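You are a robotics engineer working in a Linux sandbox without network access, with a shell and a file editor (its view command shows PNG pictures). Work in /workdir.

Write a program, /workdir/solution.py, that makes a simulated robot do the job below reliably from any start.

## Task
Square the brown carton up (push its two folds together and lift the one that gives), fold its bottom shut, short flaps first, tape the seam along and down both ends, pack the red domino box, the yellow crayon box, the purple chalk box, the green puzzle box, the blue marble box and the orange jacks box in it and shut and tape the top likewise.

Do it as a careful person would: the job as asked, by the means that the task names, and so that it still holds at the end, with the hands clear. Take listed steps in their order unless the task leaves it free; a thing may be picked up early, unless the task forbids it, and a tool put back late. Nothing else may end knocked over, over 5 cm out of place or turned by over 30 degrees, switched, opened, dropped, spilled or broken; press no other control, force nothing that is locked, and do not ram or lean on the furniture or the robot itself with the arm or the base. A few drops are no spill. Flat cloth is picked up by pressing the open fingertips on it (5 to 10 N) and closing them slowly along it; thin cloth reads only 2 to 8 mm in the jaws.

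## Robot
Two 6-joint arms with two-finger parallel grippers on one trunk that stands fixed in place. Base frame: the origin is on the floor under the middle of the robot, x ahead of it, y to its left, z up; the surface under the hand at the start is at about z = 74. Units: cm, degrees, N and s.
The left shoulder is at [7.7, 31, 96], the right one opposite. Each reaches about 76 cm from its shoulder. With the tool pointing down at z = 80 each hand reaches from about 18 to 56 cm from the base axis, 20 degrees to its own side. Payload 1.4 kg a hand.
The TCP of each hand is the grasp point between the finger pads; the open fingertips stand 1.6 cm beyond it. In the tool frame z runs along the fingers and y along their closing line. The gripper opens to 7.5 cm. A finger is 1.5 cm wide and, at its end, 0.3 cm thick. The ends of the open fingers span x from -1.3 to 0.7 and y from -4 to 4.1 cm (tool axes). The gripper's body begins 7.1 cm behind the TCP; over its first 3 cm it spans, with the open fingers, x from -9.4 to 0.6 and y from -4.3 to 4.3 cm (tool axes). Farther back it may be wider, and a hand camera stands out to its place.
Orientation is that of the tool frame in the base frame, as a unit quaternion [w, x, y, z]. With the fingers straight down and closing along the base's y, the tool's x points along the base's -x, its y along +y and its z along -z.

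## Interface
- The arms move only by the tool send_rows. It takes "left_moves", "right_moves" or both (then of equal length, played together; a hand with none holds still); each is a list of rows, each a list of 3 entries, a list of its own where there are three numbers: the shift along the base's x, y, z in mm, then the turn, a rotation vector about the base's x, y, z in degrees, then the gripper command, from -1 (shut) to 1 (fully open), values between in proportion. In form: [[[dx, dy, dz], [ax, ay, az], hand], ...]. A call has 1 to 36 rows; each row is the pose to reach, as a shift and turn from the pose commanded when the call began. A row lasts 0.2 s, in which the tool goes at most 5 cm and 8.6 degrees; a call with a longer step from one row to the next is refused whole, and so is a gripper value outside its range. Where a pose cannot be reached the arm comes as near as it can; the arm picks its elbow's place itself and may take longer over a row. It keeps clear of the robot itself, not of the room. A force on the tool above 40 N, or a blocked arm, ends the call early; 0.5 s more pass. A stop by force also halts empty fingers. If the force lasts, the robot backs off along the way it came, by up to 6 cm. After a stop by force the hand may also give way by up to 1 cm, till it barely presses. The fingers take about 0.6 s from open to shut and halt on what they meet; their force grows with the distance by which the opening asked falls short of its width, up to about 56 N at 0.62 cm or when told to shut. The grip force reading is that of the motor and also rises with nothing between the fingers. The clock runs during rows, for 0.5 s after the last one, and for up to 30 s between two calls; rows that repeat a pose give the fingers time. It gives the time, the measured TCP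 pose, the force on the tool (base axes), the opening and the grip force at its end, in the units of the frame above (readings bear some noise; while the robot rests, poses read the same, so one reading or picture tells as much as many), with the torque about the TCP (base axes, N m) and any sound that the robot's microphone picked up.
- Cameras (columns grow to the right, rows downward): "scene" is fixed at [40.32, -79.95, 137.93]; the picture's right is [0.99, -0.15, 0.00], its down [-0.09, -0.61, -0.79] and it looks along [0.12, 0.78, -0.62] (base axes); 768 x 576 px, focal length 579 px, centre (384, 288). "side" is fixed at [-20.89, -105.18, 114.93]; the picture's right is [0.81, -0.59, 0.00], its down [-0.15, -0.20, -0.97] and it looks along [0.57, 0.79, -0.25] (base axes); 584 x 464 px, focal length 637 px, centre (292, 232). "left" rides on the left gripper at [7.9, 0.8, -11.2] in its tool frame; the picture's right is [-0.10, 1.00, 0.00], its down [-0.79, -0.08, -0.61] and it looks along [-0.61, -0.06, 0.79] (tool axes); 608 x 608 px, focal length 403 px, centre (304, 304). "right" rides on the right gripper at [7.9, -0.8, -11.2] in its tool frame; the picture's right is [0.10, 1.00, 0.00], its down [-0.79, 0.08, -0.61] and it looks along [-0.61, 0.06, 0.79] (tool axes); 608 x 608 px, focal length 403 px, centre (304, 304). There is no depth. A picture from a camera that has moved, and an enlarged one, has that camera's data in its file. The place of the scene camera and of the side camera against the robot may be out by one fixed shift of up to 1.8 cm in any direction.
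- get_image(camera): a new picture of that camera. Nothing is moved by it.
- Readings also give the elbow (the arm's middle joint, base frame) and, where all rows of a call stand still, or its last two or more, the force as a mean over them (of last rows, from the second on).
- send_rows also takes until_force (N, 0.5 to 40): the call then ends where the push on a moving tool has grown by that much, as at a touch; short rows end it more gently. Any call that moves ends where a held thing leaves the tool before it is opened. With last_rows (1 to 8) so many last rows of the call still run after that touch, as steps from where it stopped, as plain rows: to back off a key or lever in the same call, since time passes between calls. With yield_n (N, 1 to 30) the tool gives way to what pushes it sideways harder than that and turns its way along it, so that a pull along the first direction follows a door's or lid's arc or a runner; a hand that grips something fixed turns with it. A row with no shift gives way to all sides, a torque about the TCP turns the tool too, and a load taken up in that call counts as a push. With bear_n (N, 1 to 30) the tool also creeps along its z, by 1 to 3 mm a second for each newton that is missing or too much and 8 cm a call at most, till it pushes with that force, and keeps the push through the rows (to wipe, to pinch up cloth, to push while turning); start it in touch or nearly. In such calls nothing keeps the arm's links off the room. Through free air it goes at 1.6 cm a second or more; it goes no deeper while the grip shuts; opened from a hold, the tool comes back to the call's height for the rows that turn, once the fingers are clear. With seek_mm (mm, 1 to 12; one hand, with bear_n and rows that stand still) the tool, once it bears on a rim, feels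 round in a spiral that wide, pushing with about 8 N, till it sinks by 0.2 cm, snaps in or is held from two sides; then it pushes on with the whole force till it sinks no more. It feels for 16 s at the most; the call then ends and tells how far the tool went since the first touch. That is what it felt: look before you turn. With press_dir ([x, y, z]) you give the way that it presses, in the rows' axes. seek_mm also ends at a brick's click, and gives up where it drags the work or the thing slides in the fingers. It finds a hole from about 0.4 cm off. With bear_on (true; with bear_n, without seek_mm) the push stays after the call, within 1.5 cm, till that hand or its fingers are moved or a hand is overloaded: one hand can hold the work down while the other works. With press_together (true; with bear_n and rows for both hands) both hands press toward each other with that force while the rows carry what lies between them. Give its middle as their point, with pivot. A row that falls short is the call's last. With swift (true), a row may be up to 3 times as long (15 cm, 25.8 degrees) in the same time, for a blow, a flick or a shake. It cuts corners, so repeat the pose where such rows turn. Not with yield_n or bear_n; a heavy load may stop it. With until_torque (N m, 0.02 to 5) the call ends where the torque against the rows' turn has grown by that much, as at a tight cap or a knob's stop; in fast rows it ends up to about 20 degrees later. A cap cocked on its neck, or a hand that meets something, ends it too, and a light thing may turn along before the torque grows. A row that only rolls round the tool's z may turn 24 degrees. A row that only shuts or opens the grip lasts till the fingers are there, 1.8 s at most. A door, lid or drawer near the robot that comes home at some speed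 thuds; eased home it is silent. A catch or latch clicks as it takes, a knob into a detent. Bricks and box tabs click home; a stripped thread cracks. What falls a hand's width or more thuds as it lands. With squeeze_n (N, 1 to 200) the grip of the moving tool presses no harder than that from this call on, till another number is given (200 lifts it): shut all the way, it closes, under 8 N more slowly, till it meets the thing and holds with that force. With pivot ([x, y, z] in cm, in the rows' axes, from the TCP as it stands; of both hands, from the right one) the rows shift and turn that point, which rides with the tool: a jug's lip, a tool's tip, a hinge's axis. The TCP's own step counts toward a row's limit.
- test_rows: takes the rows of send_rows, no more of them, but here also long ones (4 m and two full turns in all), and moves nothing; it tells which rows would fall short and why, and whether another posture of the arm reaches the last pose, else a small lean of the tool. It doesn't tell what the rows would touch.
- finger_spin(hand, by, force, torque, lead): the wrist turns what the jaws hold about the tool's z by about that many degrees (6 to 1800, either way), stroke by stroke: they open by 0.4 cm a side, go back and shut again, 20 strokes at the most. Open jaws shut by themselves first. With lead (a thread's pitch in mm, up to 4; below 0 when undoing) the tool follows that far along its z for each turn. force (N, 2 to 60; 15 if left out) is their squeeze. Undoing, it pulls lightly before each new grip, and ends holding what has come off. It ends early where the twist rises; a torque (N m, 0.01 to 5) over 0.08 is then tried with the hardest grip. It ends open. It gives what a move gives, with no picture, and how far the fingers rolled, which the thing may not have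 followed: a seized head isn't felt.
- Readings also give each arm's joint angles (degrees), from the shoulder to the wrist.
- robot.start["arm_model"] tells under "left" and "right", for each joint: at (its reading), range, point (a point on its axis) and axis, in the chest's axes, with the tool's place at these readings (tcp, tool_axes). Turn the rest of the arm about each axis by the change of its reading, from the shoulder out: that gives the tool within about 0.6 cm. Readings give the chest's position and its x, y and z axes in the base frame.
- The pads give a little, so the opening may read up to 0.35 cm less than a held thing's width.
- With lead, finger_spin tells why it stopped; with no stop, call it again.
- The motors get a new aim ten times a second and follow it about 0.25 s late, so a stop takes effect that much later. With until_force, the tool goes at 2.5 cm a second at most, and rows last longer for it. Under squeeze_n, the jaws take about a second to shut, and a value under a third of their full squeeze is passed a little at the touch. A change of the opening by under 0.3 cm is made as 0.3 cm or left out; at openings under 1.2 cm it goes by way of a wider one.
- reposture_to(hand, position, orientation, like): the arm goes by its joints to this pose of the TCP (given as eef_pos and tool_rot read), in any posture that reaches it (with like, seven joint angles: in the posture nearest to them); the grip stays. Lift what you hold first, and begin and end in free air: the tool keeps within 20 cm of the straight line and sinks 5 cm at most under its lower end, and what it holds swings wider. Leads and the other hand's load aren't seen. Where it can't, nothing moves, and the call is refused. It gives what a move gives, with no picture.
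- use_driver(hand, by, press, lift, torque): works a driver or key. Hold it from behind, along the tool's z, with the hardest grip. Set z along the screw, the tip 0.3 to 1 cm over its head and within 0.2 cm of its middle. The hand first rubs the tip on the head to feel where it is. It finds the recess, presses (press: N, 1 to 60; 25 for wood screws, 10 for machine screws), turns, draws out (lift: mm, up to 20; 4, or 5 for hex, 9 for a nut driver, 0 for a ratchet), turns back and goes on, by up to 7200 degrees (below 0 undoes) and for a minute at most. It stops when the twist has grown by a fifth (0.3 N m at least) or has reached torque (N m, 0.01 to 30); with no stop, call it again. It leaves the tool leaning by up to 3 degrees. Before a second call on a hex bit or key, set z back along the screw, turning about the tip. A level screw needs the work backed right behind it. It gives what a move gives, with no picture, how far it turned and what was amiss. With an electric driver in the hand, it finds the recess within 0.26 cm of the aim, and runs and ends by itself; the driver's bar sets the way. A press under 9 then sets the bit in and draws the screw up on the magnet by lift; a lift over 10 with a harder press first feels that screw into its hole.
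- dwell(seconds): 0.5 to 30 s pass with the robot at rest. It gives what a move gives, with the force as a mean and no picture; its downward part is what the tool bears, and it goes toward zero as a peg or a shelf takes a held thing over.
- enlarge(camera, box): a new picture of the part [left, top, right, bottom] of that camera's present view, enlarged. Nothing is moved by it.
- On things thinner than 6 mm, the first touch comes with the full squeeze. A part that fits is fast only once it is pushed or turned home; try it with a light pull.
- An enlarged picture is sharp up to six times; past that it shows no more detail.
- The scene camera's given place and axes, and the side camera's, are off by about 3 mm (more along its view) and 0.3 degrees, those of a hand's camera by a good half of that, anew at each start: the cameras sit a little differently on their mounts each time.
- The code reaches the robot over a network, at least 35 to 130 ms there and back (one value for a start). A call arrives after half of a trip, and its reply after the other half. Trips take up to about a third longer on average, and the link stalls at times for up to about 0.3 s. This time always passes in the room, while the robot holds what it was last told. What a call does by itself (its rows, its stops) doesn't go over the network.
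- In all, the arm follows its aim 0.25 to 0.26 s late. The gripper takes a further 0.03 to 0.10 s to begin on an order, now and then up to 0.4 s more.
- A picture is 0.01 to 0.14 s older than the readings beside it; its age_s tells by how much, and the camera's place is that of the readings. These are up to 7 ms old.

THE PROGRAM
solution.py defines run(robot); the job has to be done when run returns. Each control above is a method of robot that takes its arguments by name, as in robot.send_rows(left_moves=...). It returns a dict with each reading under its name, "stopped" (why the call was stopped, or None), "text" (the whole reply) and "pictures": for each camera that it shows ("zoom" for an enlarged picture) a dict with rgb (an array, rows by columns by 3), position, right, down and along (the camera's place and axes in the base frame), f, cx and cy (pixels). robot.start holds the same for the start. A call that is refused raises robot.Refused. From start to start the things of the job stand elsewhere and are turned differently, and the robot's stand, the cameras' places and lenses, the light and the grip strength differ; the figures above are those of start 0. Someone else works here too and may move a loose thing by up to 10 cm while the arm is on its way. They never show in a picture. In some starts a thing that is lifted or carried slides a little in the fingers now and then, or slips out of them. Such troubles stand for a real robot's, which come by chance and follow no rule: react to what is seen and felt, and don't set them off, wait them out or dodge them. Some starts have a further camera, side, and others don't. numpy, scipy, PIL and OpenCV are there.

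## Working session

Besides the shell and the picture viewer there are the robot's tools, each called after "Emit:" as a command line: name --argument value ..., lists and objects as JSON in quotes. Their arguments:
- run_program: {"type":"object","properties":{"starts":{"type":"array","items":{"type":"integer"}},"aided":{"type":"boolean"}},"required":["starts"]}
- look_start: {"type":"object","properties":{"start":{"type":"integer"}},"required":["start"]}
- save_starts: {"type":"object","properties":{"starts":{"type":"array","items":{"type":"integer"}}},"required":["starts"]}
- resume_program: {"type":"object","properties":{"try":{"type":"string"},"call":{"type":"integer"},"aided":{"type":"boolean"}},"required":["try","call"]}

Start 0 reads:
clock: 0.0
left_eef_pos: [27.06, 45.42, 98.9]
left_tool_rot: [-0.006, -0.004, 1.0, 0.003]
left_contact_force: [0.4, 0.7, -0.7]
left_wrist_torque: [0.03, 0.04, 0.01]
left_gripper_width: 7.5
left_grasp_force: 0.0
left_joint angles: [-30.9, 6.0, 0.0, 96.4, 78.1, 90.6, -30.5]
left_elbow: [10.11, 32.38, 122.29]
right_eef_pos: [30.98, -12.1, 99.41]
right_tool_rot: [0.0, -0.004, 1.0, 0.006]
right_contact_force: [0.4, 0.1, -0.8]
right_wrist_torque: [0.02, 0.02, -0.02]
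right_gripper_width: 7.5
right_grasp_force: 0.0
right_joint angles: [31.1, 15.7, 0.0, 83.5, 80.4, 89.4, 30.6]
right_elbow: [13.79, -25.26, 121.4]
chest position: [0.0, -0.01, 96.0]
chest axes: [[1.0, -0.0004, 0.0], [0.0004, 1.0, 0.0], [0.0, 0.0, 1.0]]
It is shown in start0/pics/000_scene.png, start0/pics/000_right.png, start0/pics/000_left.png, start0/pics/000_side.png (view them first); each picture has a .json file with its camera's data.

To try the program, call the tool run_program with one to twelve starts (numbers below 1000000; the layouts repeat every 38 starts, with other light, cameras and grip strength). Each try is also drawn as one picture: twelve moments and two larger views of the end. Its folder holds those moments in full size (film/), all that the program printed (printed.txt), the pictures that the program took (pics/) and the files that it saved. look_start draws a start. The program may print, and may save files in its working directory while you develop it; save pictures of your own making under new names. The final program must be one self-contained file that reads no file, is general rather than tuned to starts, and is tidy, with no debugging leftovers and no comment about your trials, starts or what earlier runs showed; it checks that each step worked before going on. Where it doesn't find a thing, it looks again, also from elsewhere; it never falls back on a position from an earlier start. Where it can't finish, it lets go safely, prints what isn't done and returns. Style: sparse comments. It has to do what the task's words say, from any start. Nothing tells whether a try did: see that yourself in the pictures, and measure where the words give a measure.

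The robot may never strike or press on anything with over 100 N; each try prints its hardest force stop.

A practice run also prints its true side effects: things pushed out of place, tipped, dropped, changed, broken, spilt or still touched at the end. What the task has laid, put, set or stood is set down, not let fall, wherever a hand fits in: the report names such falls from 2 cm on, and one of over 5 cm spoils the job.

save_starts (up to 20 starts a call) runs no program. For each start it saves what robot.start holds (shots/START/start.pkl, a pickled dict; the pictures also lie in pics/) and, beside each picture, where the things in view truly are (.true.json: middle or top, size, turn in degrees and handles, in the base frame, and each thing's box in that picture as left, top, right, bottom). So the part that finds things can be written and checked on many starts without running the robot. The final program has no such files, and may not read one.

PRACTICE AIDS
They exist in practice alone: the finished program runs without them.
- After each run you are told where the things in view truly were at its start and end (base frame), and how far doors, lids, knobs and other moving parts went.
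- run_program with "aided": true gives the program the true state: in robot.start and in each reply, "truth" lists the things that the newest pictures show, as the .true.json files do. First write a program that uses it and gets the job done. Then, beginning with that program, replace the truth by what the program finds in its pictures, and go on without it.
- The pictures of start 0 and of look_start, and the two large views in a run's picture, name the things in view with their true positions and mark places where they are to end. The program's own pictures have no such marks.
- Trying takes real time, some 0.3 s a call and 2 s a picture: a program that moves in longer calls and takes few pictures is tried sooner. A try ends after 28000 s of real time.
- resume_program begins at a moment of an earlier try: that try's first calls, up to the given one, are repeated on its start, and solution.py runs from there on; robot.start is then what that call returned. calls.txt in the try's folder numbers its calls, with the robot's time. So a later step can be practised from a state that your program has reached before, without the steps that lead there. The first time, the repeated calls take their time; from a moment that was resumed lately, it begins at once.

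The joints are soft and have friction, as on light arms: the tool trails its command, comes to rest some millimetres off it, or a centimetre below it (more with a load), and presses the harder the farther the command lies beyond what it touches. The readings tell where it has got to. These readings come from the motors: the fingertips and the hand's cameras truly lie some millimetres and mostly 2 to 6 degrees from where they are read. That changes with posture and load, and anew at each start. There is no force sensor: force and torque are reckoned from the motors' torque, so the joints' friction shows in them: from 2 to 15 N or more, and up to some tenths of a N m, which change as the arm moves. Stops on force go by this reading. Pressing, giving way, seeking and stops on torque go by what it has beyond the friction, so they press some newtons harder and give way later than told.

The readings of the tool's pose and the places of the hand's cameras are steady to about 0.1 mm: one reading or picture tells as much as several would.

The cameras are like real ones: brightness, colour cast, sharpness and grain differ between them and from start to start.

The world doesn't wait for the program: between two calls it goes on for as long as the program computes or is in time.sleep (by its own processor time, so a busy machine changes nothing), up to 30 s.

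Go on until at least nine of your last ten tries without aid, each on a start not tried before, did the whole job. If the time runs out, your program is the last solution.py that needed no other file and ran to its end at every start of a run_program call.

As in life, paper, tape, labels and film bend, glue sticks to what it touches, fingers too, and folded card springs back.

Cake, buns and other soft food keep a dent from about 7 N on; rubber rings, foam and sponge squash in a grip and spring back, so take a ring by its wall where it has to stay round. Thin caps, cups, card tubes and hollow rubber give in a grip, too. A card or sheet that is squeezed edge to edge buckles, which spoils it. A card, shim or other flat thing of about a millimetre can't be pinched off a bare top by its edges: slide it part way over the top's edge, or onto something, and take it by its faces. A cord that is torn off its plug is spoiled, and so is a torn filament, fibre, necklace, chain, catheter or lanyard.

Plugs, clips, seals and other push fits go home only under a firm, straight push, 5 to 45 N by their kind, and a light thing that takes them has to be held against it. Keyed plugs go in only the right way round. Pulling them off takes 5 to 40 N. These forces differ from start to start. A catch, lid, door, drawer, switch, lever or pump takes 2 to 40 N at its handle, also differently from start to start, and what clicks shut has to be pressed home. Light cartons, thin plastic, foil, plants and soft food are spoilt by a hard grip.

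```bash
cd /workdir; ls -laR . | head -50; nproc; free -g; python3 --version
```

```text
.:
total 16
drwxr-xr-x  4 agent agent 4096 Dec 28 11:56 .
drwxr-xr-x 22 root  root  4096 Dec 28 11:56 ..
drwxr-xr-x  2 agent agent 4096 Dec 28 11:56 pics
drwxr-xr-x  3 agent agent 4096 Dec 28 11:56 start0

./pics:
total 8
drwxr-xr-x 2 agent agent 4096 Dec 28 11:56 .
drwxr-xr-x 4 agent agent 4096 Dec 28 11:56 ..

./start0:
total 12
drwxr-xr-x 3 agent agent 4096 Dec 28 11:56 .
drwxr-xr-x 4 agent agent 4096 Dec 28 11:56 ..
drwxr-xr-x 2 agent agent 4096 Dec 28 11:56 pics

./start0/pics:
total 2088
drwxr-xr-x 2 agent agent   4096 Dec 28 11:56 .
drwxr-xr-x 3 agent agent   4096 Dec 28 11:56 ..
-rw-r--r-- 1 agent agent    195 Jan  1  1970 000_left.json
-rw-r--r-- 1 agent agent 470383 Jan  1  1970 000_left.png
-rw-r--r-- 1 agent agent    195 Jan  1  1970 000_right.json
-rw-r--r-- 1 agent agent 540615 Jan  1  1970 000_right.png
-rw-r--r-- 1 agent agent    195 Jan  1  1970 000_scene.json
-rw-r--r-- 1 agent agent 692132 Jan  1  1970 000_scene.png
-rw-r--r-- 1 agent agent    198 Jan  1  1970 000_side.json
-rw-r--r-- 1 agent agent 406584 Jan  1  1970 000_side.png
2
               total        used        free      shared  buff/cache   available
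Mem:               3           0           3           0           0           3
Swap:              0           0           0
Python 3.13.15
```

View /workdir/start0/pics/000_scene.png

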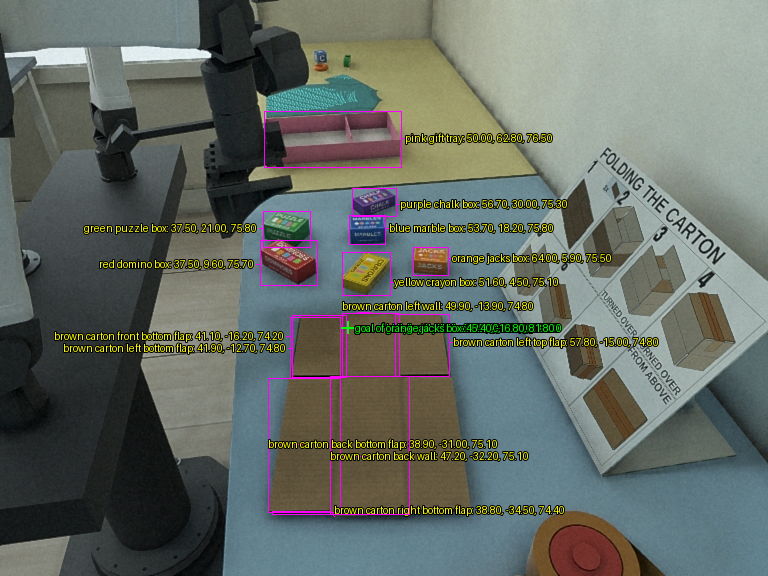

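View /workdir/start0/pics/000_right.png

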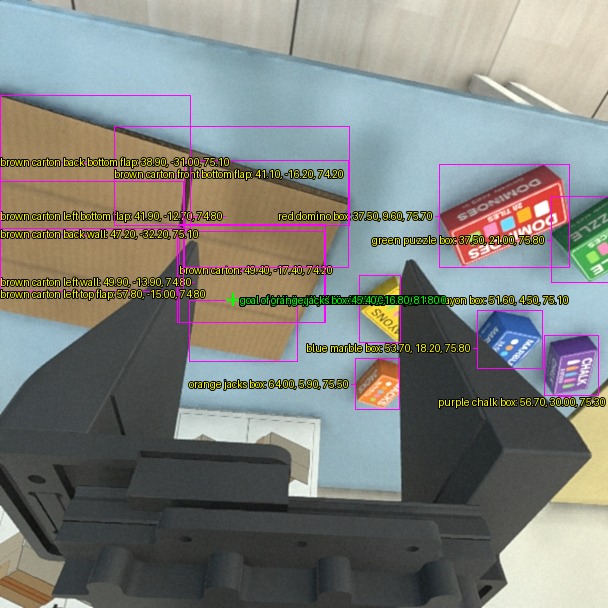

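View /workdir/start0/pics/000_left.png

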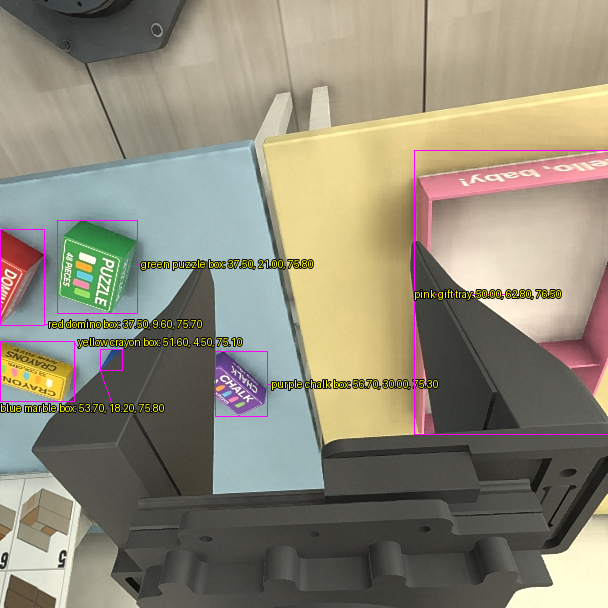

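View /workdir/start0/pics/000_side.png

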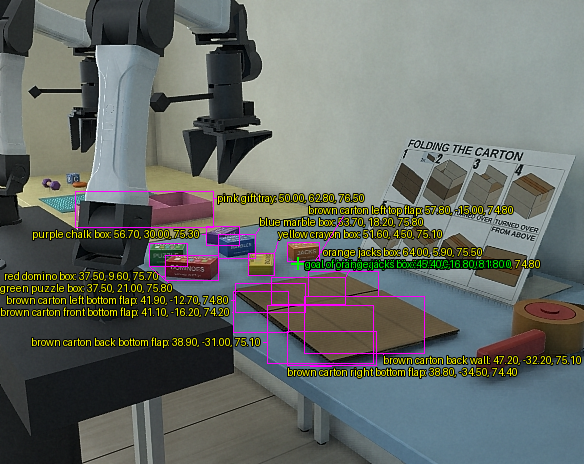

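Emit:
save_starts --starts '[0,1,2,3,4,5,6,7,8,9,10,11,12,13,14,15,16,17,18,19]'

```text
shots/0: start.pkl, pics/000_scene.true.json, pics/000_right.true.json, pics/000_left.true.json, pics/000_side.true.json
shots/1: start.pkl, pics/000_scene.true.json, pics/000_right.true.json, pics/000_left.true.json, pics/000_side.true.json
shots/2: start.pkl, pics/000_scene.true.json, pics/000_right.true.json, pics/000_left.true.json, pics/000_side.true.json
shots/3: start.pkl, pics/000_scene.true.json, pics/000_right.true.json, pics/000_left.true.json, pics/000_side.true.json
shots/4: start.pkl, pics/000_scene.true.json, pics/000_right.true.json, pics/000_left.true.json, pics/000_side.true.json
shots/5: start.pkl, pics/000_scene.true.json, pics/000_right.true.json, pics/000_left.true.json, pics/000_side.true.json
shots/6: start.pkl, pics/000_scene.true.json, pics/000_right.true.json, pics/000_left.true.json, pics/000_side.true.json
shots/7: start.pkl, pics/000_scene.true.json, pics/000_right.true.json, pics/000_left.true.json, pics/000_side.true.json
shots/8: start.pkl, pics/000_scene.true.json, pics/000_right.true.json, pics/000_left.true.json, pics/000_side.true.json
shots/9: start.pkl, pics/000_scene.true.json, pics/000_right.true.json, pics/000_left.true.json, pics/000_side.true.json
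shots/10: start.pkl, pics/000_scene.true.json, pics/000_right.true.json, pics/000_left.true.json, pics/000_side.true.json
shots/11: start.pkl, pics/000_scene.true.json, pics/000_right.true.json, pics/000_left.true.json, pics/000_side.true.json
shots/12: start.pkl, pics/000_scene.true.json, pics/000_right.true.json, pics/000_left.true.json, pics/000_side.true.json
shots/13: start.pkl, pics/000_scene.true.json, pics/000_right.true.json, pics/000_left.true.json, pics/000_side.true.json
shots/14: start.pkl, pics/000_scene.true.json, pics/000_right.true.json, pics/000_left.true.json, pics/000_side.true.json
shots/15: start.pkl, pics/000_scene.true.json, pics/000_right.true.json, pics/000_left.true.json, pics/000_side.true.json
shots/16: start.pkl, pics/000_scene.true.json, pics/000_right.true.json, pics/000_left.true.json, pics/000_side.true.json
shots/17: start.pkl, pics/000_scene.true.json, pics/000_right.true.json, pics/000_left.true.json, pics/000_side.true.json
shots/18: start.pkl, pics/000_scene.true.json, pics/000_right.true.json, pics/000_left.true.json, pics/000_side.true.json
shots/19: start.pkl, pics/000_scene.true.json, pics/000_right.true.json, pics/000_left.true.json, pics/000_side.true.json
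```

```bash
cd /workdir; cat start0/pics/*.json; ls -R shots | head -40; pip list 2>/dev/null
```

```text
{"position": [19.4, 46.15, 110.41], "right": [0.0884, 0.9961, 0.0015], "down": [0.7961, -0.0715, 0.601], "along": [0.5987, -0.0519, -0.7993], "f": 403.1, "cx": 304.0, "cy": 304.0, "age_s": 0.093}{"position": [23.07, -13.1, 110.57], "right": [-0.1077, 0.9942, 0.0102], "down": [0.7867, 0.079, 0.6123], "along": [0.6078, 0.0739, -0.7906], "f": 403.1, "cx": 304.0, "cy": 304.0, "age_s": 0.091}{"position": [40.32, -79.95, 137.93], "right": [0.9881, -0.154, 0.0], "down": [-0.0947, -0.6078, -0.7884], "along": [0.1214, 0.779, -0.6152], "f": 579.0, "cx": 384.0, "cy": 288.0, "age_s": 0.086}{"position": [-20.89, -105.18, 114.93], "right": [0.8107, -0.5855, 0.0], "down": [-0.1453, -0.2013, -0.9687], "along": [0.5671, 0.7853, -0.2483], "f": 637.4, "cx": 292.0, "cy": 232.0, "age_s": 0.08}shots:
0
1
10
11
12
13
14
15
16
17
18
19
2
3
4
5
6
7
8
9

shots/0:
pics
start.pkl

shots/0/pics:
000_left.json
000_left.png
000_left.true.json
000_right.json
000_right.png
000_right.true.json
000_scene.json
000_scene.png
000_scene.true.json
000_side.json
000_side.png
000_side.true.json
```

Emit:
save_starts --starts '[20,21,22,23,24,25,26,27,28,29,30,31,32,33,34,35,36,37]'

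```text
shots/20: start.pkl, pics/000_scene.true.json, pics/000_right.true.json, pics/000_left.true.json, pics/000_side.true.json
shots/21: start.pkl, pics/000_scene.true.json, pics/000_right.true.json, pics/000_left.true.json, pics/000_side.true.json
shots/22: start.pkl, pics/000_scene.true.json, pics/000_right.true.json, pics/000_left.true.json, pics/000_side.true.json
shots/23: start.pkl, pics/000_scene.true.json, pics/000_right.true.json, pics/000_left.true.json, pics/000_side.true.json
shots/24: start.pkl, pics/000_scene.true.json, pics/000_right.true.json, pics/000_left.true.json, pics/000_side.true.json
shots/25: start.pkl, pics/000_scene.true.json, pics/000_right.true.json, pics/000_left.true.json, pics/000_side.true.json
shots/26: start.pkl, pics/000_scene.true.json, pics/000_right.true.json, pics/000_left.true.json, pics/000_side.true.json
shots/27: start.pkl, pics/000_scene.true.json, pics/000_right.true.json, pics/000_left.true.json, pics/000_side.true.json
shots/28: start.pkl, pics/000_scene.true.json, pics/000_right.true.json, pics/000_left.true.json, pics/000_side.true.json
shots/29: start.pkl, pics/000_scene.true.json, pics/000_right.true.json, pics/000_left.true.json, pics/000_side.true.json
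shots/30: start.pkl, pics/000_scene.true.json, pics/000_right.true.json, pics/000_left.true.json, pics/000_side.true.json
shots/31: start.pkl, pics/000_scene.true.json, pics/000_right.true.json, pics/000_left.true.json, pics/000_side.true.json
shots/32: start.pkl, pics/000_scene.true.json, pics/000_right.true.json, pics/000_left.true.json, pics/000_side.true.json
shots/33: start.pkl, pics/000_scene.true.json, pics/000_right.true.json, pics/000_left.true.json, pics/000_side.true.json
shots/34: start.pkl, pics/000_scene.true.json, pics/000_right.true.json, pics/000_left.true.json, pics/000_side.true.json
shots/35: start.pkl, pics/000_scene.true.json, pics/000_right.true.json, pics/000_left.true.json, pics/000_side.true.json
shots/36: start.pkl, pics/000_scene.true.json, pics/000_right.true.json, pics/000_left.true.json, pics/000_side.true.json
shots/37: start.pkl, pics/000_scene.true.json, pics/000_right.true.json, pics/000_left.true.json, pics/000_side.true.json
```

```bash
cd /workdir; cat shots/0/pics/000_scene.true.json; echo; cat shots/0/pics/000_side.true.json; echo; python3 -c "
import pickle
d=pickle.load(open('shots/0/start.pkl','rb'))
for k,v in d.items():
    if k!='pictures': print(k, ':', v)
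print(d['pictures'].keys(), d['pictures']['scene'].keys())
"; python3 -c "
import pkgutil
print([m.name for m in pkgutil.iter_modules() if 'site-packages' in str(m.module_finder)])"
```

```text
{"time_s": 0.0, "things": [{"name": "brown carton", "centre": [49.4, -17.4, 74.2], "size": [22.0, 9.1, 0.4], "yaw": -98.0, "tilt": 0, "foot_top_z": [74.0, 74.3]}, {"name": "red domino box", "centre": [37.5, 9.6, 75.7], "size": [10.0, 4.8, 3.4], "yaw": -49.0, "tilt": 0, "foot_top_z": [74.0, 77.4], "box": [260, 240, 317, 285]}, {"name": "brown carton inside", "top": [45.4, -16.8, 81.8], "size": [20.8, 13.8], "yaw": -98.0}, {"name": "yellow crayon box", "centre": [51.6, 4.5, 75.1], "size": [9.2, 5.2, 2.2], "yaw": -126.0, "tilt": 0, "foot_top_z": [74.0, 76.2], "box": [342, 252, 390, 295]}, {"name": "purple chalk box", "centre": [56.7, 30.0, 75.3], "size": [8.5, 4.5, 2.6], "yaw": 27.0, "tilt": 0, "foot_top_z": [74.0, 76.6], "box": [352, 188, 396, 216]}, {"name": "green puzzle box", "centre": [37.5, 21.0, 75.8], "size": [7.5, 5.5, 3.6], "yaw": -34.0, "tilt": 0, "foot_top_z": [74.0, 77.6], "box": [263, 211, 310, 247]}, {"name": "blue marble box", "centre": [53.7, 18.2, 75.8], "size": [7.0, 5.0, 3.6], "yaw": -5.0, "tilt": 0, "foot_top_z": [74.0, 77.6], "box": [349, 215, 385, 244]}, {"name": "orange jacks box", "centre": [64.0, 5.9, 75.5], "size": [6.2, 4.4, 3.0], "yaw": -16.0, "tilt": 0, "foot_top_z": [74.0, 77.0], "box": [413, 247, 448, 275]}, {"name": "brown carton left bottom flap", "centre": [41.9, -12.7, 74.8], "handles": [[38.7, -14.7, 74.9]], "moves": "turns", "axis": [-0.14, -0.99, 0.03], "pivot": [45.7, -13.3, 74.8], "now": 0.0, "shut_open": [90.0, 0.0], "box": [292, 315, 346, 377]}, {"name": "brown carton front bottom flap", "centre": [41.1, -16.2, 74.2], "handles": [[38.6, -12.2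, 74.2]], "moves": "turns", "axis": [0.14, 0.99, 0.0], "pivot": [44.8, -16.7, 74.2], "now": 0.0, "shut_open": [90.0, 0.0], "box": [290, 317, 340, 378]}, {"name": "brown carton left wall", "centre": [49.9, -13.9, 74.8], "moves": "turns", "axis": [-0.99, 0.14, 0.0], "pivot": [48.8, -21.3, 74.9], "now": 2.0, "shut_open": [90.0, 0.0], "box": [342, 313, 399, 376]}, {"name": "brown carton back bottom flap", "centre": [38.9, -31.0, 75.1], "handles": [[35.5, -34.1, 75.1]], "moves": "turns", "axis": [-0.14, -0.99, 0.0], "pivot": [42.7, -31.5, 75.1], "now": 0.0, "shut_open": [90.0, 0.0], "box": [268, 378, 340, 512]}, {"name": "brown carton right bottom flap", "centre": [38.8, -34.5, 74.4], "handles": [[36.2, -31.7, 74.4]], "moves": "turns", "axis": [0.14, 0.99, -0.03], "pivot": [42.6, -35.1, 74.4], "now": -0.0, "shut_open": [90.0, 0.0], "box": [272, 511, 330, 514]}, {"name": "brown carton back wall", "centre": [47.2, -32.2, 75.1], "moves": "turns", "axis": [-0.99, 0.14, 0.0], "pivot": [45.7, -43.1, 74.9], "now": 178.0, "shut_open": [90.0, 0.0], "box": [330, 376, 409, 514]}, {"name": "brown carton left top flap", "centre": [57.8, -15.0, 74.8], "handles": [[60.7, -15.4, 74.8]], "moves": "turns", "axis": [0.14, 0.99, -0.03], "pivot": [54.0, -14.5, 74.8], "now": 0.0, "shut_open": [90.0, 0.0], "box": [395, 314, 449, 376]}, {"name": "pink gift tray", "centre": [50.0, 62.8, 76.5], "size": [19.0, 33.6, 5.0], "yaw": -90.0, "tilt": 0, "foot_top_z": [74.0, 79.0], "box": [264, 111, 401, 167]}]}
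{"time_s": 0.0, "things": [{"name": "brown carton", "centre": [49.4, -17.4, 74.2], "size": [22.0, 9.1, 0.4], "yaw": -98.0, "tilt": 0, "foot_top_z": [74.0, 74.3]}, {"name": "red domino box", "centre": [37.5, 9.6, 75.7], "size": [10.0, 4.8, 3.4], "yaw": -49.0, "tilt": 0, "foot_top_z": [74.0, 77.4], "box": [165, 255, 218, 280]}, {"name": "brown carton inside", "top": [45.4, -16.8, 81.8], "size": [20.8, 13.8], "yaw": -98.0}, {"name": "yellow crayon box", "centre": [51.6, 4.5, 75.1], "size": [9.2, 5.2, 2.2], "yaw": -126.0, "tilt": 0, "foot_top_z": [74.0, 76.2], "box": [248, 253, 274, 275]}, {"name": "purple chalk box", "centre": [56.7, 30.0, 75.3], "size": [8.5, 4.5, 2.6], "yaw": 27.0, "tilt": 0, "foot_top_z": [74.0, 76.6], "box": [206, 226, 239, 245]}, {"name": "green puzzle box", "centre": [37.5, 21.0, 75.8], "size": [7.5, 5.5, 3.6], "yaw": -34.0, "tilt": 0, "foot_top_z": [74.0, 77.6], "box": [149, 243, 187, 266]}, {"name": "blue marble box", "centre": [53.7, 18.2, 75.8], "size": [7.0, 5.0, 3.6], "yaw": -5.0, "tilt": 0, "foot_top_z": [74.0, 77.6], "box": [218, 234, 255, 258]}, {"name": "orange jacks box", "centre": [64.0, 5.9, 75.5], "size": [6.2, 4.4, 3.0], "yaw": -16.0, "tilt": 0, "foot_top_z": [74.0, 77.0], "box": [287, 242, 319, 261]}, {"name": "brown carton left bottom flap", "centre": [41.9, -12.7, 74.8], "handles": [[38.7, -14.7, 74.9]], "moves": "turns", "axis": [-0.14, -0.99, 0.03], "pivot": [45.7, -13.3, 74.8], "now": 0.0, "shut_open": [90.0, 0.0], "box": [235, 283, 305, 312]}, {"name": "brown carton front bottom flap", "centre": [41.1, -16.2, 74.2], "handles": [[38.6, -12.2, 74.2]], "moves": "turns", "axis": [0.14, 0.99, 0.0], "pivot": [44.8, -16.7, 74.2], "now": 0.0, "shut_open": [90.0, 0.0], "box": [233, 291, 288, 332]}, {"name": "brown carton left wall", "centre":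 [49.9, -13.9, 74.8], "moves": "turns", "axis": [-0.99, 0.14, 0.0], "pivot": [48.8, -21.3, 74.9], "now": 2.0, "shut_open": [90.0, 0.0], "box": [271, 277, 345, 304]}, {"name": "brown carton back bottom flap", "centre": [38.9, -31.0, 75.1], "handles": [[35.5, -34.1, 75.1]], "moves": "turns", "axis": [-0.14, -0.99, 0.0], "pivot": [42.7, -31.5, 75.1], "now": 0.0, "shut_open": [90.0, 0.0], "box": [267, 305, 373, 363]}, {"name": "brown carton right bottom flap", "centre": [38.8, -34.5, 74.4], "handles": [[36.2, -31.7, 74.4]], "moves": "turns", "axis": [0.14, 0.99, -0.03], "pivot": [42.6, -35.1, 74.4], "now": -0.0, "shut_open": [90.0, 0.0], "box": [287, 331, 376, 365]}, {"name": "brown carton back wall", "centre": [47.2, -32.2, 75.1], "moves": "turns", "axis": [-0.99, 0.14, 0.0], "pivot": [45.7, -43.1, 74.9], "now": 178.0, "shut_open": [90.0, 0.0], "box": [304, 296, 424, 353]}, {"name": "brown carton left top flap", "centre": [57.8, -15.0, 74.8], "handles": [[60.7, -15.4, 74.8]], "moves": "turns", "axis": [0.14, 0.99, -0.03], "pivot": [54.0, -14.5, 74.8], "now": 0.0, "shut_open": [90.0, 0.0], "box": [308, 271, 378, 296]}, {"name": "pink gift tray", "centre": [50.0, 62.8, 76.5], "size": [19.0, 33.6, 5.0], "yaw": -90.0, "tilt": 0, "foot_top_z": [74.0, 79.0], "box": [75, 191, 213, 227]}]}
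stopped : None
text : clock: 0.0
left_eef_pos: [27.06, 45.42, 98.9]
left_tool_rot: [-0.006, -0.004, 1.0, 0.003]
left_contact_force: [0.4, 0.7, -0.7]
left_wrist_torque: [0.03, 0.04, 0.01]
left_gripper_width: 7.5
left_grasp_force: 0.0
left_joint angles: [-30.9, 6.0, 0.0, 96.4, 78.1, 90.6, -30.5]
left_elbow: [10.11, 32.38, 122.29]
right_eef_pos: [30.98, -12.1, 99.41]
right_tool_rot: [0.0, -0.004, 1.0, 0.006]
right_contact_force: [0.4, 0.1, -0.8]
right_wrist_torque: [0.02, 0.02, -0.02]
right_gripper_width: 7.5
right_grasp_force: 0.0
right_joint angles: [31.1, 15.7, 0.0, 83.5, 80.4, 89.4, 30.6]
right_elbow: [13.79, -25.26, 121.4]
chest position: [0.0, -0.01, 96.0]
chest axes: [[1.0, -0.0004, 0.0], [0.0004, 1.0, 0.0], [0.0, 0.0, 1.0]]
clock : 0.0
left_eef_pos : [27.06, 45.42, 98.9]
left_tool_rot : [-0.006, -0.004, 1.0, 0.003]
left_contact_force : [0.4, 0.7, -0.7]
left_wrist_torque : [0.03, 0.04, 0.01]
left_gripper_width : 7.5
left_grasp_force : 0.0
left_joint angles : [-30.9, 6.0, 0.0, 96.4, 78.1, 90.6, -30.5]
left_elbow : [10.11, 32.38, 122.29]
right_eef_pos : [30.98, -12.1, 99.41]
right_tool_rot : [0.0, -0.004, 1.0, 0.006]
right_contact_force : [0.4, 0.1, -0.8]
right_wrist_torque : [0.02, 0.02, -0.02]
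right_gripper_width : 7.5
right_grasp_force : 0.0
right_joint angles : [31.1, 15.7, 0.0, 83.5, 80.4, 89.4, 30.6]
right_elbow : [13.79, -25.26, 121.4]
chest position : [0.0, -0.01, 96.0]
chest axes : [[1.0, -0.0004, 0.0], [0.0004, 1.0, 0.0], [0.0, 0.0, 1.0]]
arm_model : {'left': {'at': [-30.95, 5.99, 0.0, 96.35, 78.14, 90.59, -30.46], 'range': [[-148.0, 173.0], [-88.0, 118.0], [0.0, 0.0], [2.0, 175.0], [-88.0, 88.0], [2.0, 178.0], [-118.0, 118.0]], 'point': [[6.0, 30.0, -4.09], [7.72, 31.03, 0.0], [7.72, 31.03, 0.0], [10.08, 32.44, 26.26], [31.71, 45.41, 26.88], [35.04, 47.41, 19.45], [31.61, 45.4, 15.95]], 'axis': [[0.0, 0.0, -1.0], [-0.5142, 0.8577, 0.0], [0.0, 0.0, 0.0], [-0.5142, 0.8577, 0.0], [-0.5142, 0.8577, 0.0], [0.8576, 0.5142, -0.0084], [0.0125, -0.0046, 0.9999]], 'slides': [False, False, False, False, False, False, False], 'tcp': [27.04, 45.42, 2.91], 'tool_axes': [[-0.9999, -0.0085, 0.0125], [-0.0085, 1.0, 0.0047], [-0.0125, 0.0046, -0.9999]]}, 'right': {'at': [31.15, 15.67, 0.0, 83.51, 80.45, 89.43, 30.62], 'range': [[-148.0, 173.0], [-88.0, 118.0], [0.0, 0.0], [2.0, 175.0], [-88.0, 88.0], [2.0, 178.0], [-118.0, 118.0]], 'point': [[6.0, -30.0, -4.09], [7.71, -28.96, 0.0], [7.71, -28.96, 0.0], [13.81, -25.28, 25.42], [35.33, -12.27, 27.44], [38.75, -10.2, 20.06], [35.38, -12.21, 16.51]], 'axis': [[0.0, 0.0, 1.0], [-0.5172, 0.8558, 0.0], [0.0, 0.0, 0.0], [-0.5172, 0.8558, 0.0], [-0.5172, 0.8558, 0.0], [-0.8558, -0.5172, -0.0066], [0.0005, 0.0119, -0.9999]], 'slides': [False, False, False, False, False, False, False], 'tcp': [30.98, -12.09, 3.41], 'tool_axes': [[-1.0, -0.0092, -0.0006], [-0.0092, 0.9999, 0.0119], [0.0005, 0.0119, -0.9999]]}}
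dict_keys(['scene', 'right', 'left', 'side']) dict_keys(['position', 'right', 'down', 'along', 'f', 'cx', 'cy', 'age_s', 'rgb'])
['OpenGL', 'PIL', 'absl', 'etils', 'fsspec', 'glfw', 'importlib_resources', 'mujoco', 'numpy', 'scipy', 'typing_extensions', 'zipp']
```

View /workdir/pics/m0.png

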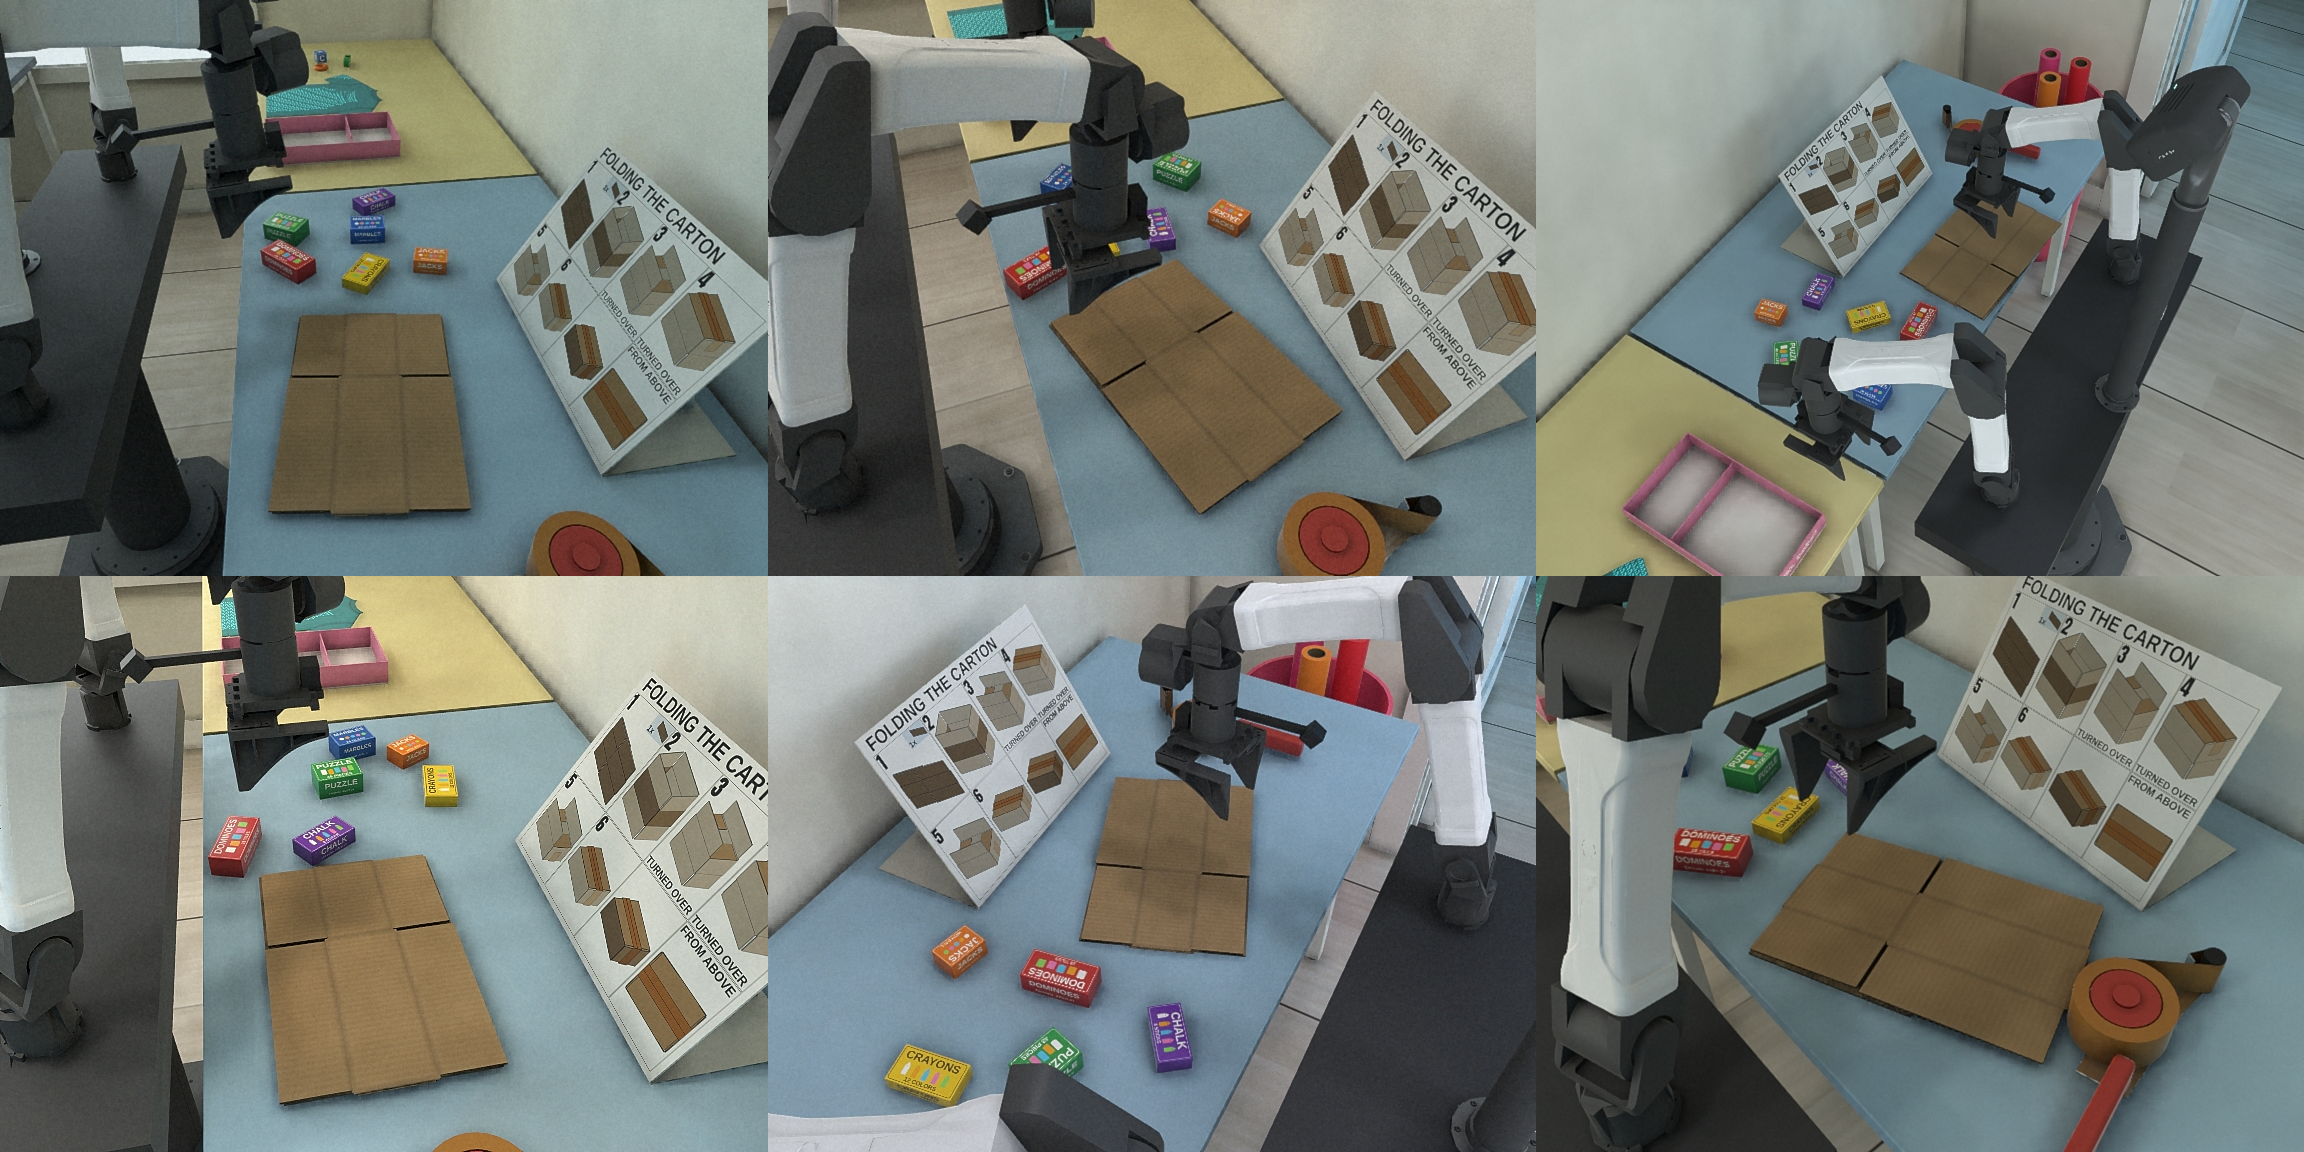

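```bash
cd /workdir; python3 -c "
import json,glob,pickle
for s in range(38):
    T={}
    for f in glob.glob(f'shots/{s}/pics/*.true.json'):
        for t in json.load(open(f))['things']:
            T.setdefault(t['name'],t)
    if s in (1,5): 
        for k,t in T.items(): print('   ',t)
    c=T['brown carton']
    d=pickle.load(open(f'shots/{s}/start.pkl','rb'))
    print(s,c['centre'],c['size'],c['yaw'],[ (k,T[k].get('centre'),T[k].get('yaw')) for k in T if 'tape' in k], 'side' in d['pictures'], d['left_eef_pos'], d['right_eef_pos'], d['chest position'])
"
```

```text
0 [49.4, -17.4, 74.2] [22.0, 9.1, 0.4] -98.0 [] True [27.06, 45.42, 98.9] [30.98, -12.1, 99.41] [0.0, -0.01, 96.0]
    {'name': 'brown carton', 'centre': [47.9, -14.0, 74.2], 'size': [22.0, 9.1, 0.4], 'yaw': -74.0, 'tilt': 0, 'foot_top_z': [74.0, 74.3]}
    {'name': 'red domino box', 'centre': [34.4, 3.5, 75.7], 'size': [10.0, 4.8, 3.4], 'yaw': -158.0, 'tilt': 0, 'foot_top_z': [74.0, 77.4], 'box': [139, 247, 190, 274]}
    {'name': 'brown carton inside', 'top': [44.1, -15.1, 81.8], 'size': [20.8, 13.8], 'yaw': -74.0}
    {'name': 'yellow crayon box', 'centre': [45.2, 7.4, 75.1], 'size': [9.2, 5.2, 2.2], 'yaw': 91.0, 'tilt': 0, 'foot_top_z': [74.0, 76.2], 'box': [179, 241, 224, 264]}
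    {'name': 'purple chalk box', 'centre': [55.9, 6.6, 75.3], 'size': [8.5, 4.5, 2.6], 'yaw': 82.0, 'tilt': 0, 'foot_top_z': [74.0, 76.6], 'box': [227, 233, 263, 255]}
    {'name': 'green puzzle box', 'centre': [64.9, 20.5, 75.8], 'size': [7.5, 5.5, 3.6], 'yaw': 129.0, 'tilt': 0, 'foot_top_z': [74.0, 77.6], 'box': [223, 214, 258, 235]}
    {'name': 'blue marble box', 'centre': [43.5, 23.9, 75.8], 'size': [7.0, 5.0, 3.6], 'yaw': 42.0, 'tilt': 0, 'foot_top_z': [74.0, 77.6], 'box': [139, 224, 171, 247]}
    {'name': 'orange jacks box', 'centre': [68.6, 4.9, 75.5], 'size': [6.2, 4.4, 3.0], 'yaw': 124.0, 'tilt': 0, 'foot_top_z': [74.0, 77.0], 'box': [278, 226, 309, 244]}
    {'name': 'brown carton left bottom flap', 'centre': [39.3, -12.8, 74.8], 'handles': [[37.0, -15.9, 74.9]], 'moves': 'turns', 'axis': [0.27, -0.96, 0.03], 'pivot': [42.9, -11.8, 74.8], 'now': 0.0, 'shut_open': [90.0, 0.0], 'box': [189, 271, 277, 295]}
    {'name': 'brown carton front bottom flap', 'centre': [39.8, -16.3, 74.2], 'handles': [[36.0, -13.7, 74.2]], 'moves': 'turns', 'axis': [-0.27, 0.96, 0.0], 'pivot': [43.5, -15.3, 74.2], 'now': 0.0, 'shut_open': [90.0, 0.0], 'box': [196, 284, 291, 309]}
    {'name': 'brown carton back bottom flap', 'centre': [43.9, -30.7, 75.1], 'handles': [[42.0, -35.0, 75.1]], 'moves': 'turns', 'axis': [0.27, -0.96, 0.0], 'pivot': [47.6, -29.7, 75.1], 'now': 0.0, 'shut_open': [90.0, 0.0], 'box': [253, 283, 388, 323]}
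    {'name': 'brown carton left wall', 'centre': [47.0, -10.7, 74.8], 'moves': 'turns', 'axis': [-0.96, -0.27, 0.0], 'pivot': [49.0, -17.9, 74.9], 'now': 2.0, 'shut_open': [90.0, 0.0], 'box': [216, 261, 304, 282]}
    {'name': 'brown carton right bottom flap', 'centre': [45.2, -34.0, 74.4], 'handles': [[41.7, -32.5, 74.4]], 'moves': 'turns', 'axis': [-0.27, 0.96, -0.03], 'pivot': [48.9, -33.0, 74.4], 'now': -0.0, 'shut_open': [90.0, 0.0], 'box': [289, 305, 389, 325]}
    {'name': 'brown carton back wall', 'centre': [52.0, -28.5, 75.1], 'moves': 'turns', 'axis': [-0.96, -0.27, 0.0], 'pivot': [54.9, -39.1, 74.9], 'now': 178.0, 'shut_open': [90.0, 0.0], 'box': [277, 270, 414, 308]}
    {'name': 'brown carton left top flap', 'centre': [54.6, -8.5, 74.8], 'handles': [[57.5, -7.7, 74.8]], 'moves': 'turns', 'axis': [-0.27, 0.96, -0.03], 'pivot': [51.0, -9.5, 74.8], 'now': 0.0, 'shut_open': [90.0, 0.0], 'box': [244, 252, 324, 270]}
    {'name': 'brown carton right wall', 'centre': [52.9, -31.9, 74.4], 'moves': 'turns', 'axis': [-0.96, -0.27, 0.0], 'pivot': [50.9, -24.6, 74.3], 'now': 2.0, 'shut_open': [90.0, 0.0], 'box': [389, 294, 413, 310]}
1 [47.9, -14.0, 74.2] [22.0, 9.1, 0.4] -74.0 [] True [35.84, 16.88, 95.14] [34.8, -18.51, 95.08] [0.01, 0.01, 96.0]
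2 [41.1, -21.8, 74.2] [22.0, 9.1, 0.4] -95.0 [] True [28.42, 43.24, 99.02] [32.92, -21.75, 95.1] [-0.0, -0.0, 95.99]
3 [38.5, -9.5, 74.2] [22.0, 9.1, 0.4] -90.0 [] True [24.71, 48.08, 99.44] [26.7, -5.99, 98.11] [-0.02, -0.01, 95.99]
4 [45.7, -23.6, 74.2] [22.0, 9.1, 0.4] -68.0 [] True [36.5, 46.41, 95.08] [37.48, -26.82, 95.2] [-0.02, -0.01, 95.99]
    {'name': 'brown carton', 'centre': [41.2, -17.2, 74.2], 'size': [22.0, 9.1, 0.4], 'yaw': -67.0, 'tilt': 0, 'foot_top_z': [74.0, 74.3]}
    {'name': 'red domino box', 'centre': [31.1, 5.1, 75.7], 'size': [10.0, 4.8, 3.4], 'yaw': -51.0, 'tilt': 0, 'foot_top_z': [74.0, 77.4], 'box': [199, 254, 239, 275]}
    {'name': 'brown carton inside', 'top': [37.6, -18.8, 81.8], 'size': [20.8, 13.8], 'yaw': -67.0}
    {'name': 'yellow crayon box', 'centre': [43.5, 5.3, 75.1], 'size': [9.2, 5.2, 2.2], 'yaw': -160.0, 'tilt': 0, 'foot_top_z': [74.0, 76.2], 'box': [241, 251, 278, 269]}
    {'name': 'purple chalk box', 'centre': [55.7, 5.8, 75.3], 'size': [8.5, 4.5, 2.6], 'yaw': 83.0, 'tilt': 0, 'foot_top_z': [74.0, 76.6], 'box': [284, 245, 310, 262]}
    {'name': 'green puzzle box', 'centre': [45.8, 17.6, 75.8], 'size': [7.5, 5.5, 3.6], 'yaw': 27.0, 'tilt': 0, 'foot_top_z': [74.0, 77.6], 'box': [233, 237, 263, 256]}
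    {'name': 'blue marble box', 'centre': [38.2, 28.6, 75.8], 'size': [7.0, 5.0, 3.6], 'yaw': 54.0, 'tilt': 0, 'foot_top_z': [74.0, 77.6], 'box': [199, 233, 220, 250]}
    {'name': 'orange jacks box', 'centre': [65.9, 18.5, 75.5], 'size': [6.2, 4.4, 3.0], 'yaw': 80.0, 'tilt': 0, 'foot_top_z': [74.0, 77.0], 'box': [295, 231, 315, 246]}
    {'name': 'brown carton left bottom flap', 'centre': [32.5, -17.1, 74.8], 'handles': [[30.7, -20.4, 74.9]], 'moves': 'turns', 'axis': [0.39, -0.92, 0.03], 'pivot': [36.0, -15.6, 74.8], 'now': 0.0, 'shut_open': [90.0, 0.0], 'box': [239, 281, 293, 300]}
    {'name': 'brown carton left wall', 'centre': [39.9, -14.0, 74.8], 'moves': 'turns', 'axis': [-0.92, -0.39, 0.0], 'pivot': [42.8, -20.9, 74.9], 'now': 2.0, 'shut_open': [90.0, 0.0], 'box': [248, 273, 315, 291]}
    {'name': 'brown carton front bottom flap', 'centre': [33.5, -20.5, 74.2], 'handles': [[29.4, -18.3, 74.2]], 'moves': 'turns', 'axis': [-0.39, 0.92, 0.0], 'pivot': [37.0, -19.0, 74.2], 'now': 0.0, 'shut_open': [90.0, 0.0], 'box': [245, 294, 301, 311]}
    {'name': 'brown carton left top flap', 'centre': [47.2, -10.9, 74.8], 'handles': [[50.0, -9.8, 74.8]], 'moves': 'turns', 'axis': [-0.39, 0.92, -0.03], 'pivot': [43.7, -12.4, 74.8], 'now': 0.0, 'shut_open': [90.0, 0.0], 'box': [271, 266, 332, 282]}
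    {'name': 'brown carton front top flap', 'centre': [49.0, -14.0, 74.2], 'handles': [[51.7, -12.9, 74.2]], 'moves': 'turns', 'axis': [0.39, -0.92, 0.0], 'pivot': [45.4, -15.5, 74.2], 'now': 0.0, 'shut_open': [90.0, 0.0]}
    {'name': 'brown carton back bottom flap', 'centre': [39.3, -34.3, 75.1], 'handles': [[37.9, -38.7, 75.1]], 'moves': 'turns', 'axis': [0.39, -0.92, 0.0], 'pivot': [42.8, -32.8, 75.1], 'now': 0.0, 'shut_open': [90.0, 0.0], 'box': [274, 292, 373, 323]}
    {'name': 'brown carton back wall', 'centre': [47.0, -31.1, 75.1], 'moves': 'turns', 'axis': [-0.92, -0.39, 0.0], 'pivot': [51.2, -41.2, 74.9], 'now': 178.0, 'shut_open': [90.0, 0.0], 'box': [293, 282, 374, 312]}
    {'name': 'brown carton right bottom flap', 'centre': [41.0, -37.4, 74.4], 'handles': [[37.3, -36.3, 74.4]], 'moves': 'turns', 'axis': [-0.39, 0.92, -0.03], 'pivot': [44.5, -35.9, 74.4], 'now': -0.0, 'shut_open': [90.0, 0.0], 'box': [300, 309, 373, 325]}
5 [41.2, -17.2, 74.2] [22.0, 9.1, 0.4] -67.0 [] True [27.6, 44.45, 100.09] [35.39, -17.32, 95.28] [-0.02, 0.0, 96.0]
6 [57.4, -19.8, 74.2] [22.0, 9.1, 0.4] -120.0 [] True [27.99, 43.45, 100.63] [32.32, -22.58, 100.93] [0.0, -0.0, 95.99]Traceback (most recent call last):
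  File "<string>", line 10, in <module>
    c=T['brown carton']
      ~^^^^^^^^^^^^^^^^
KeyError: 'brown carton'
```

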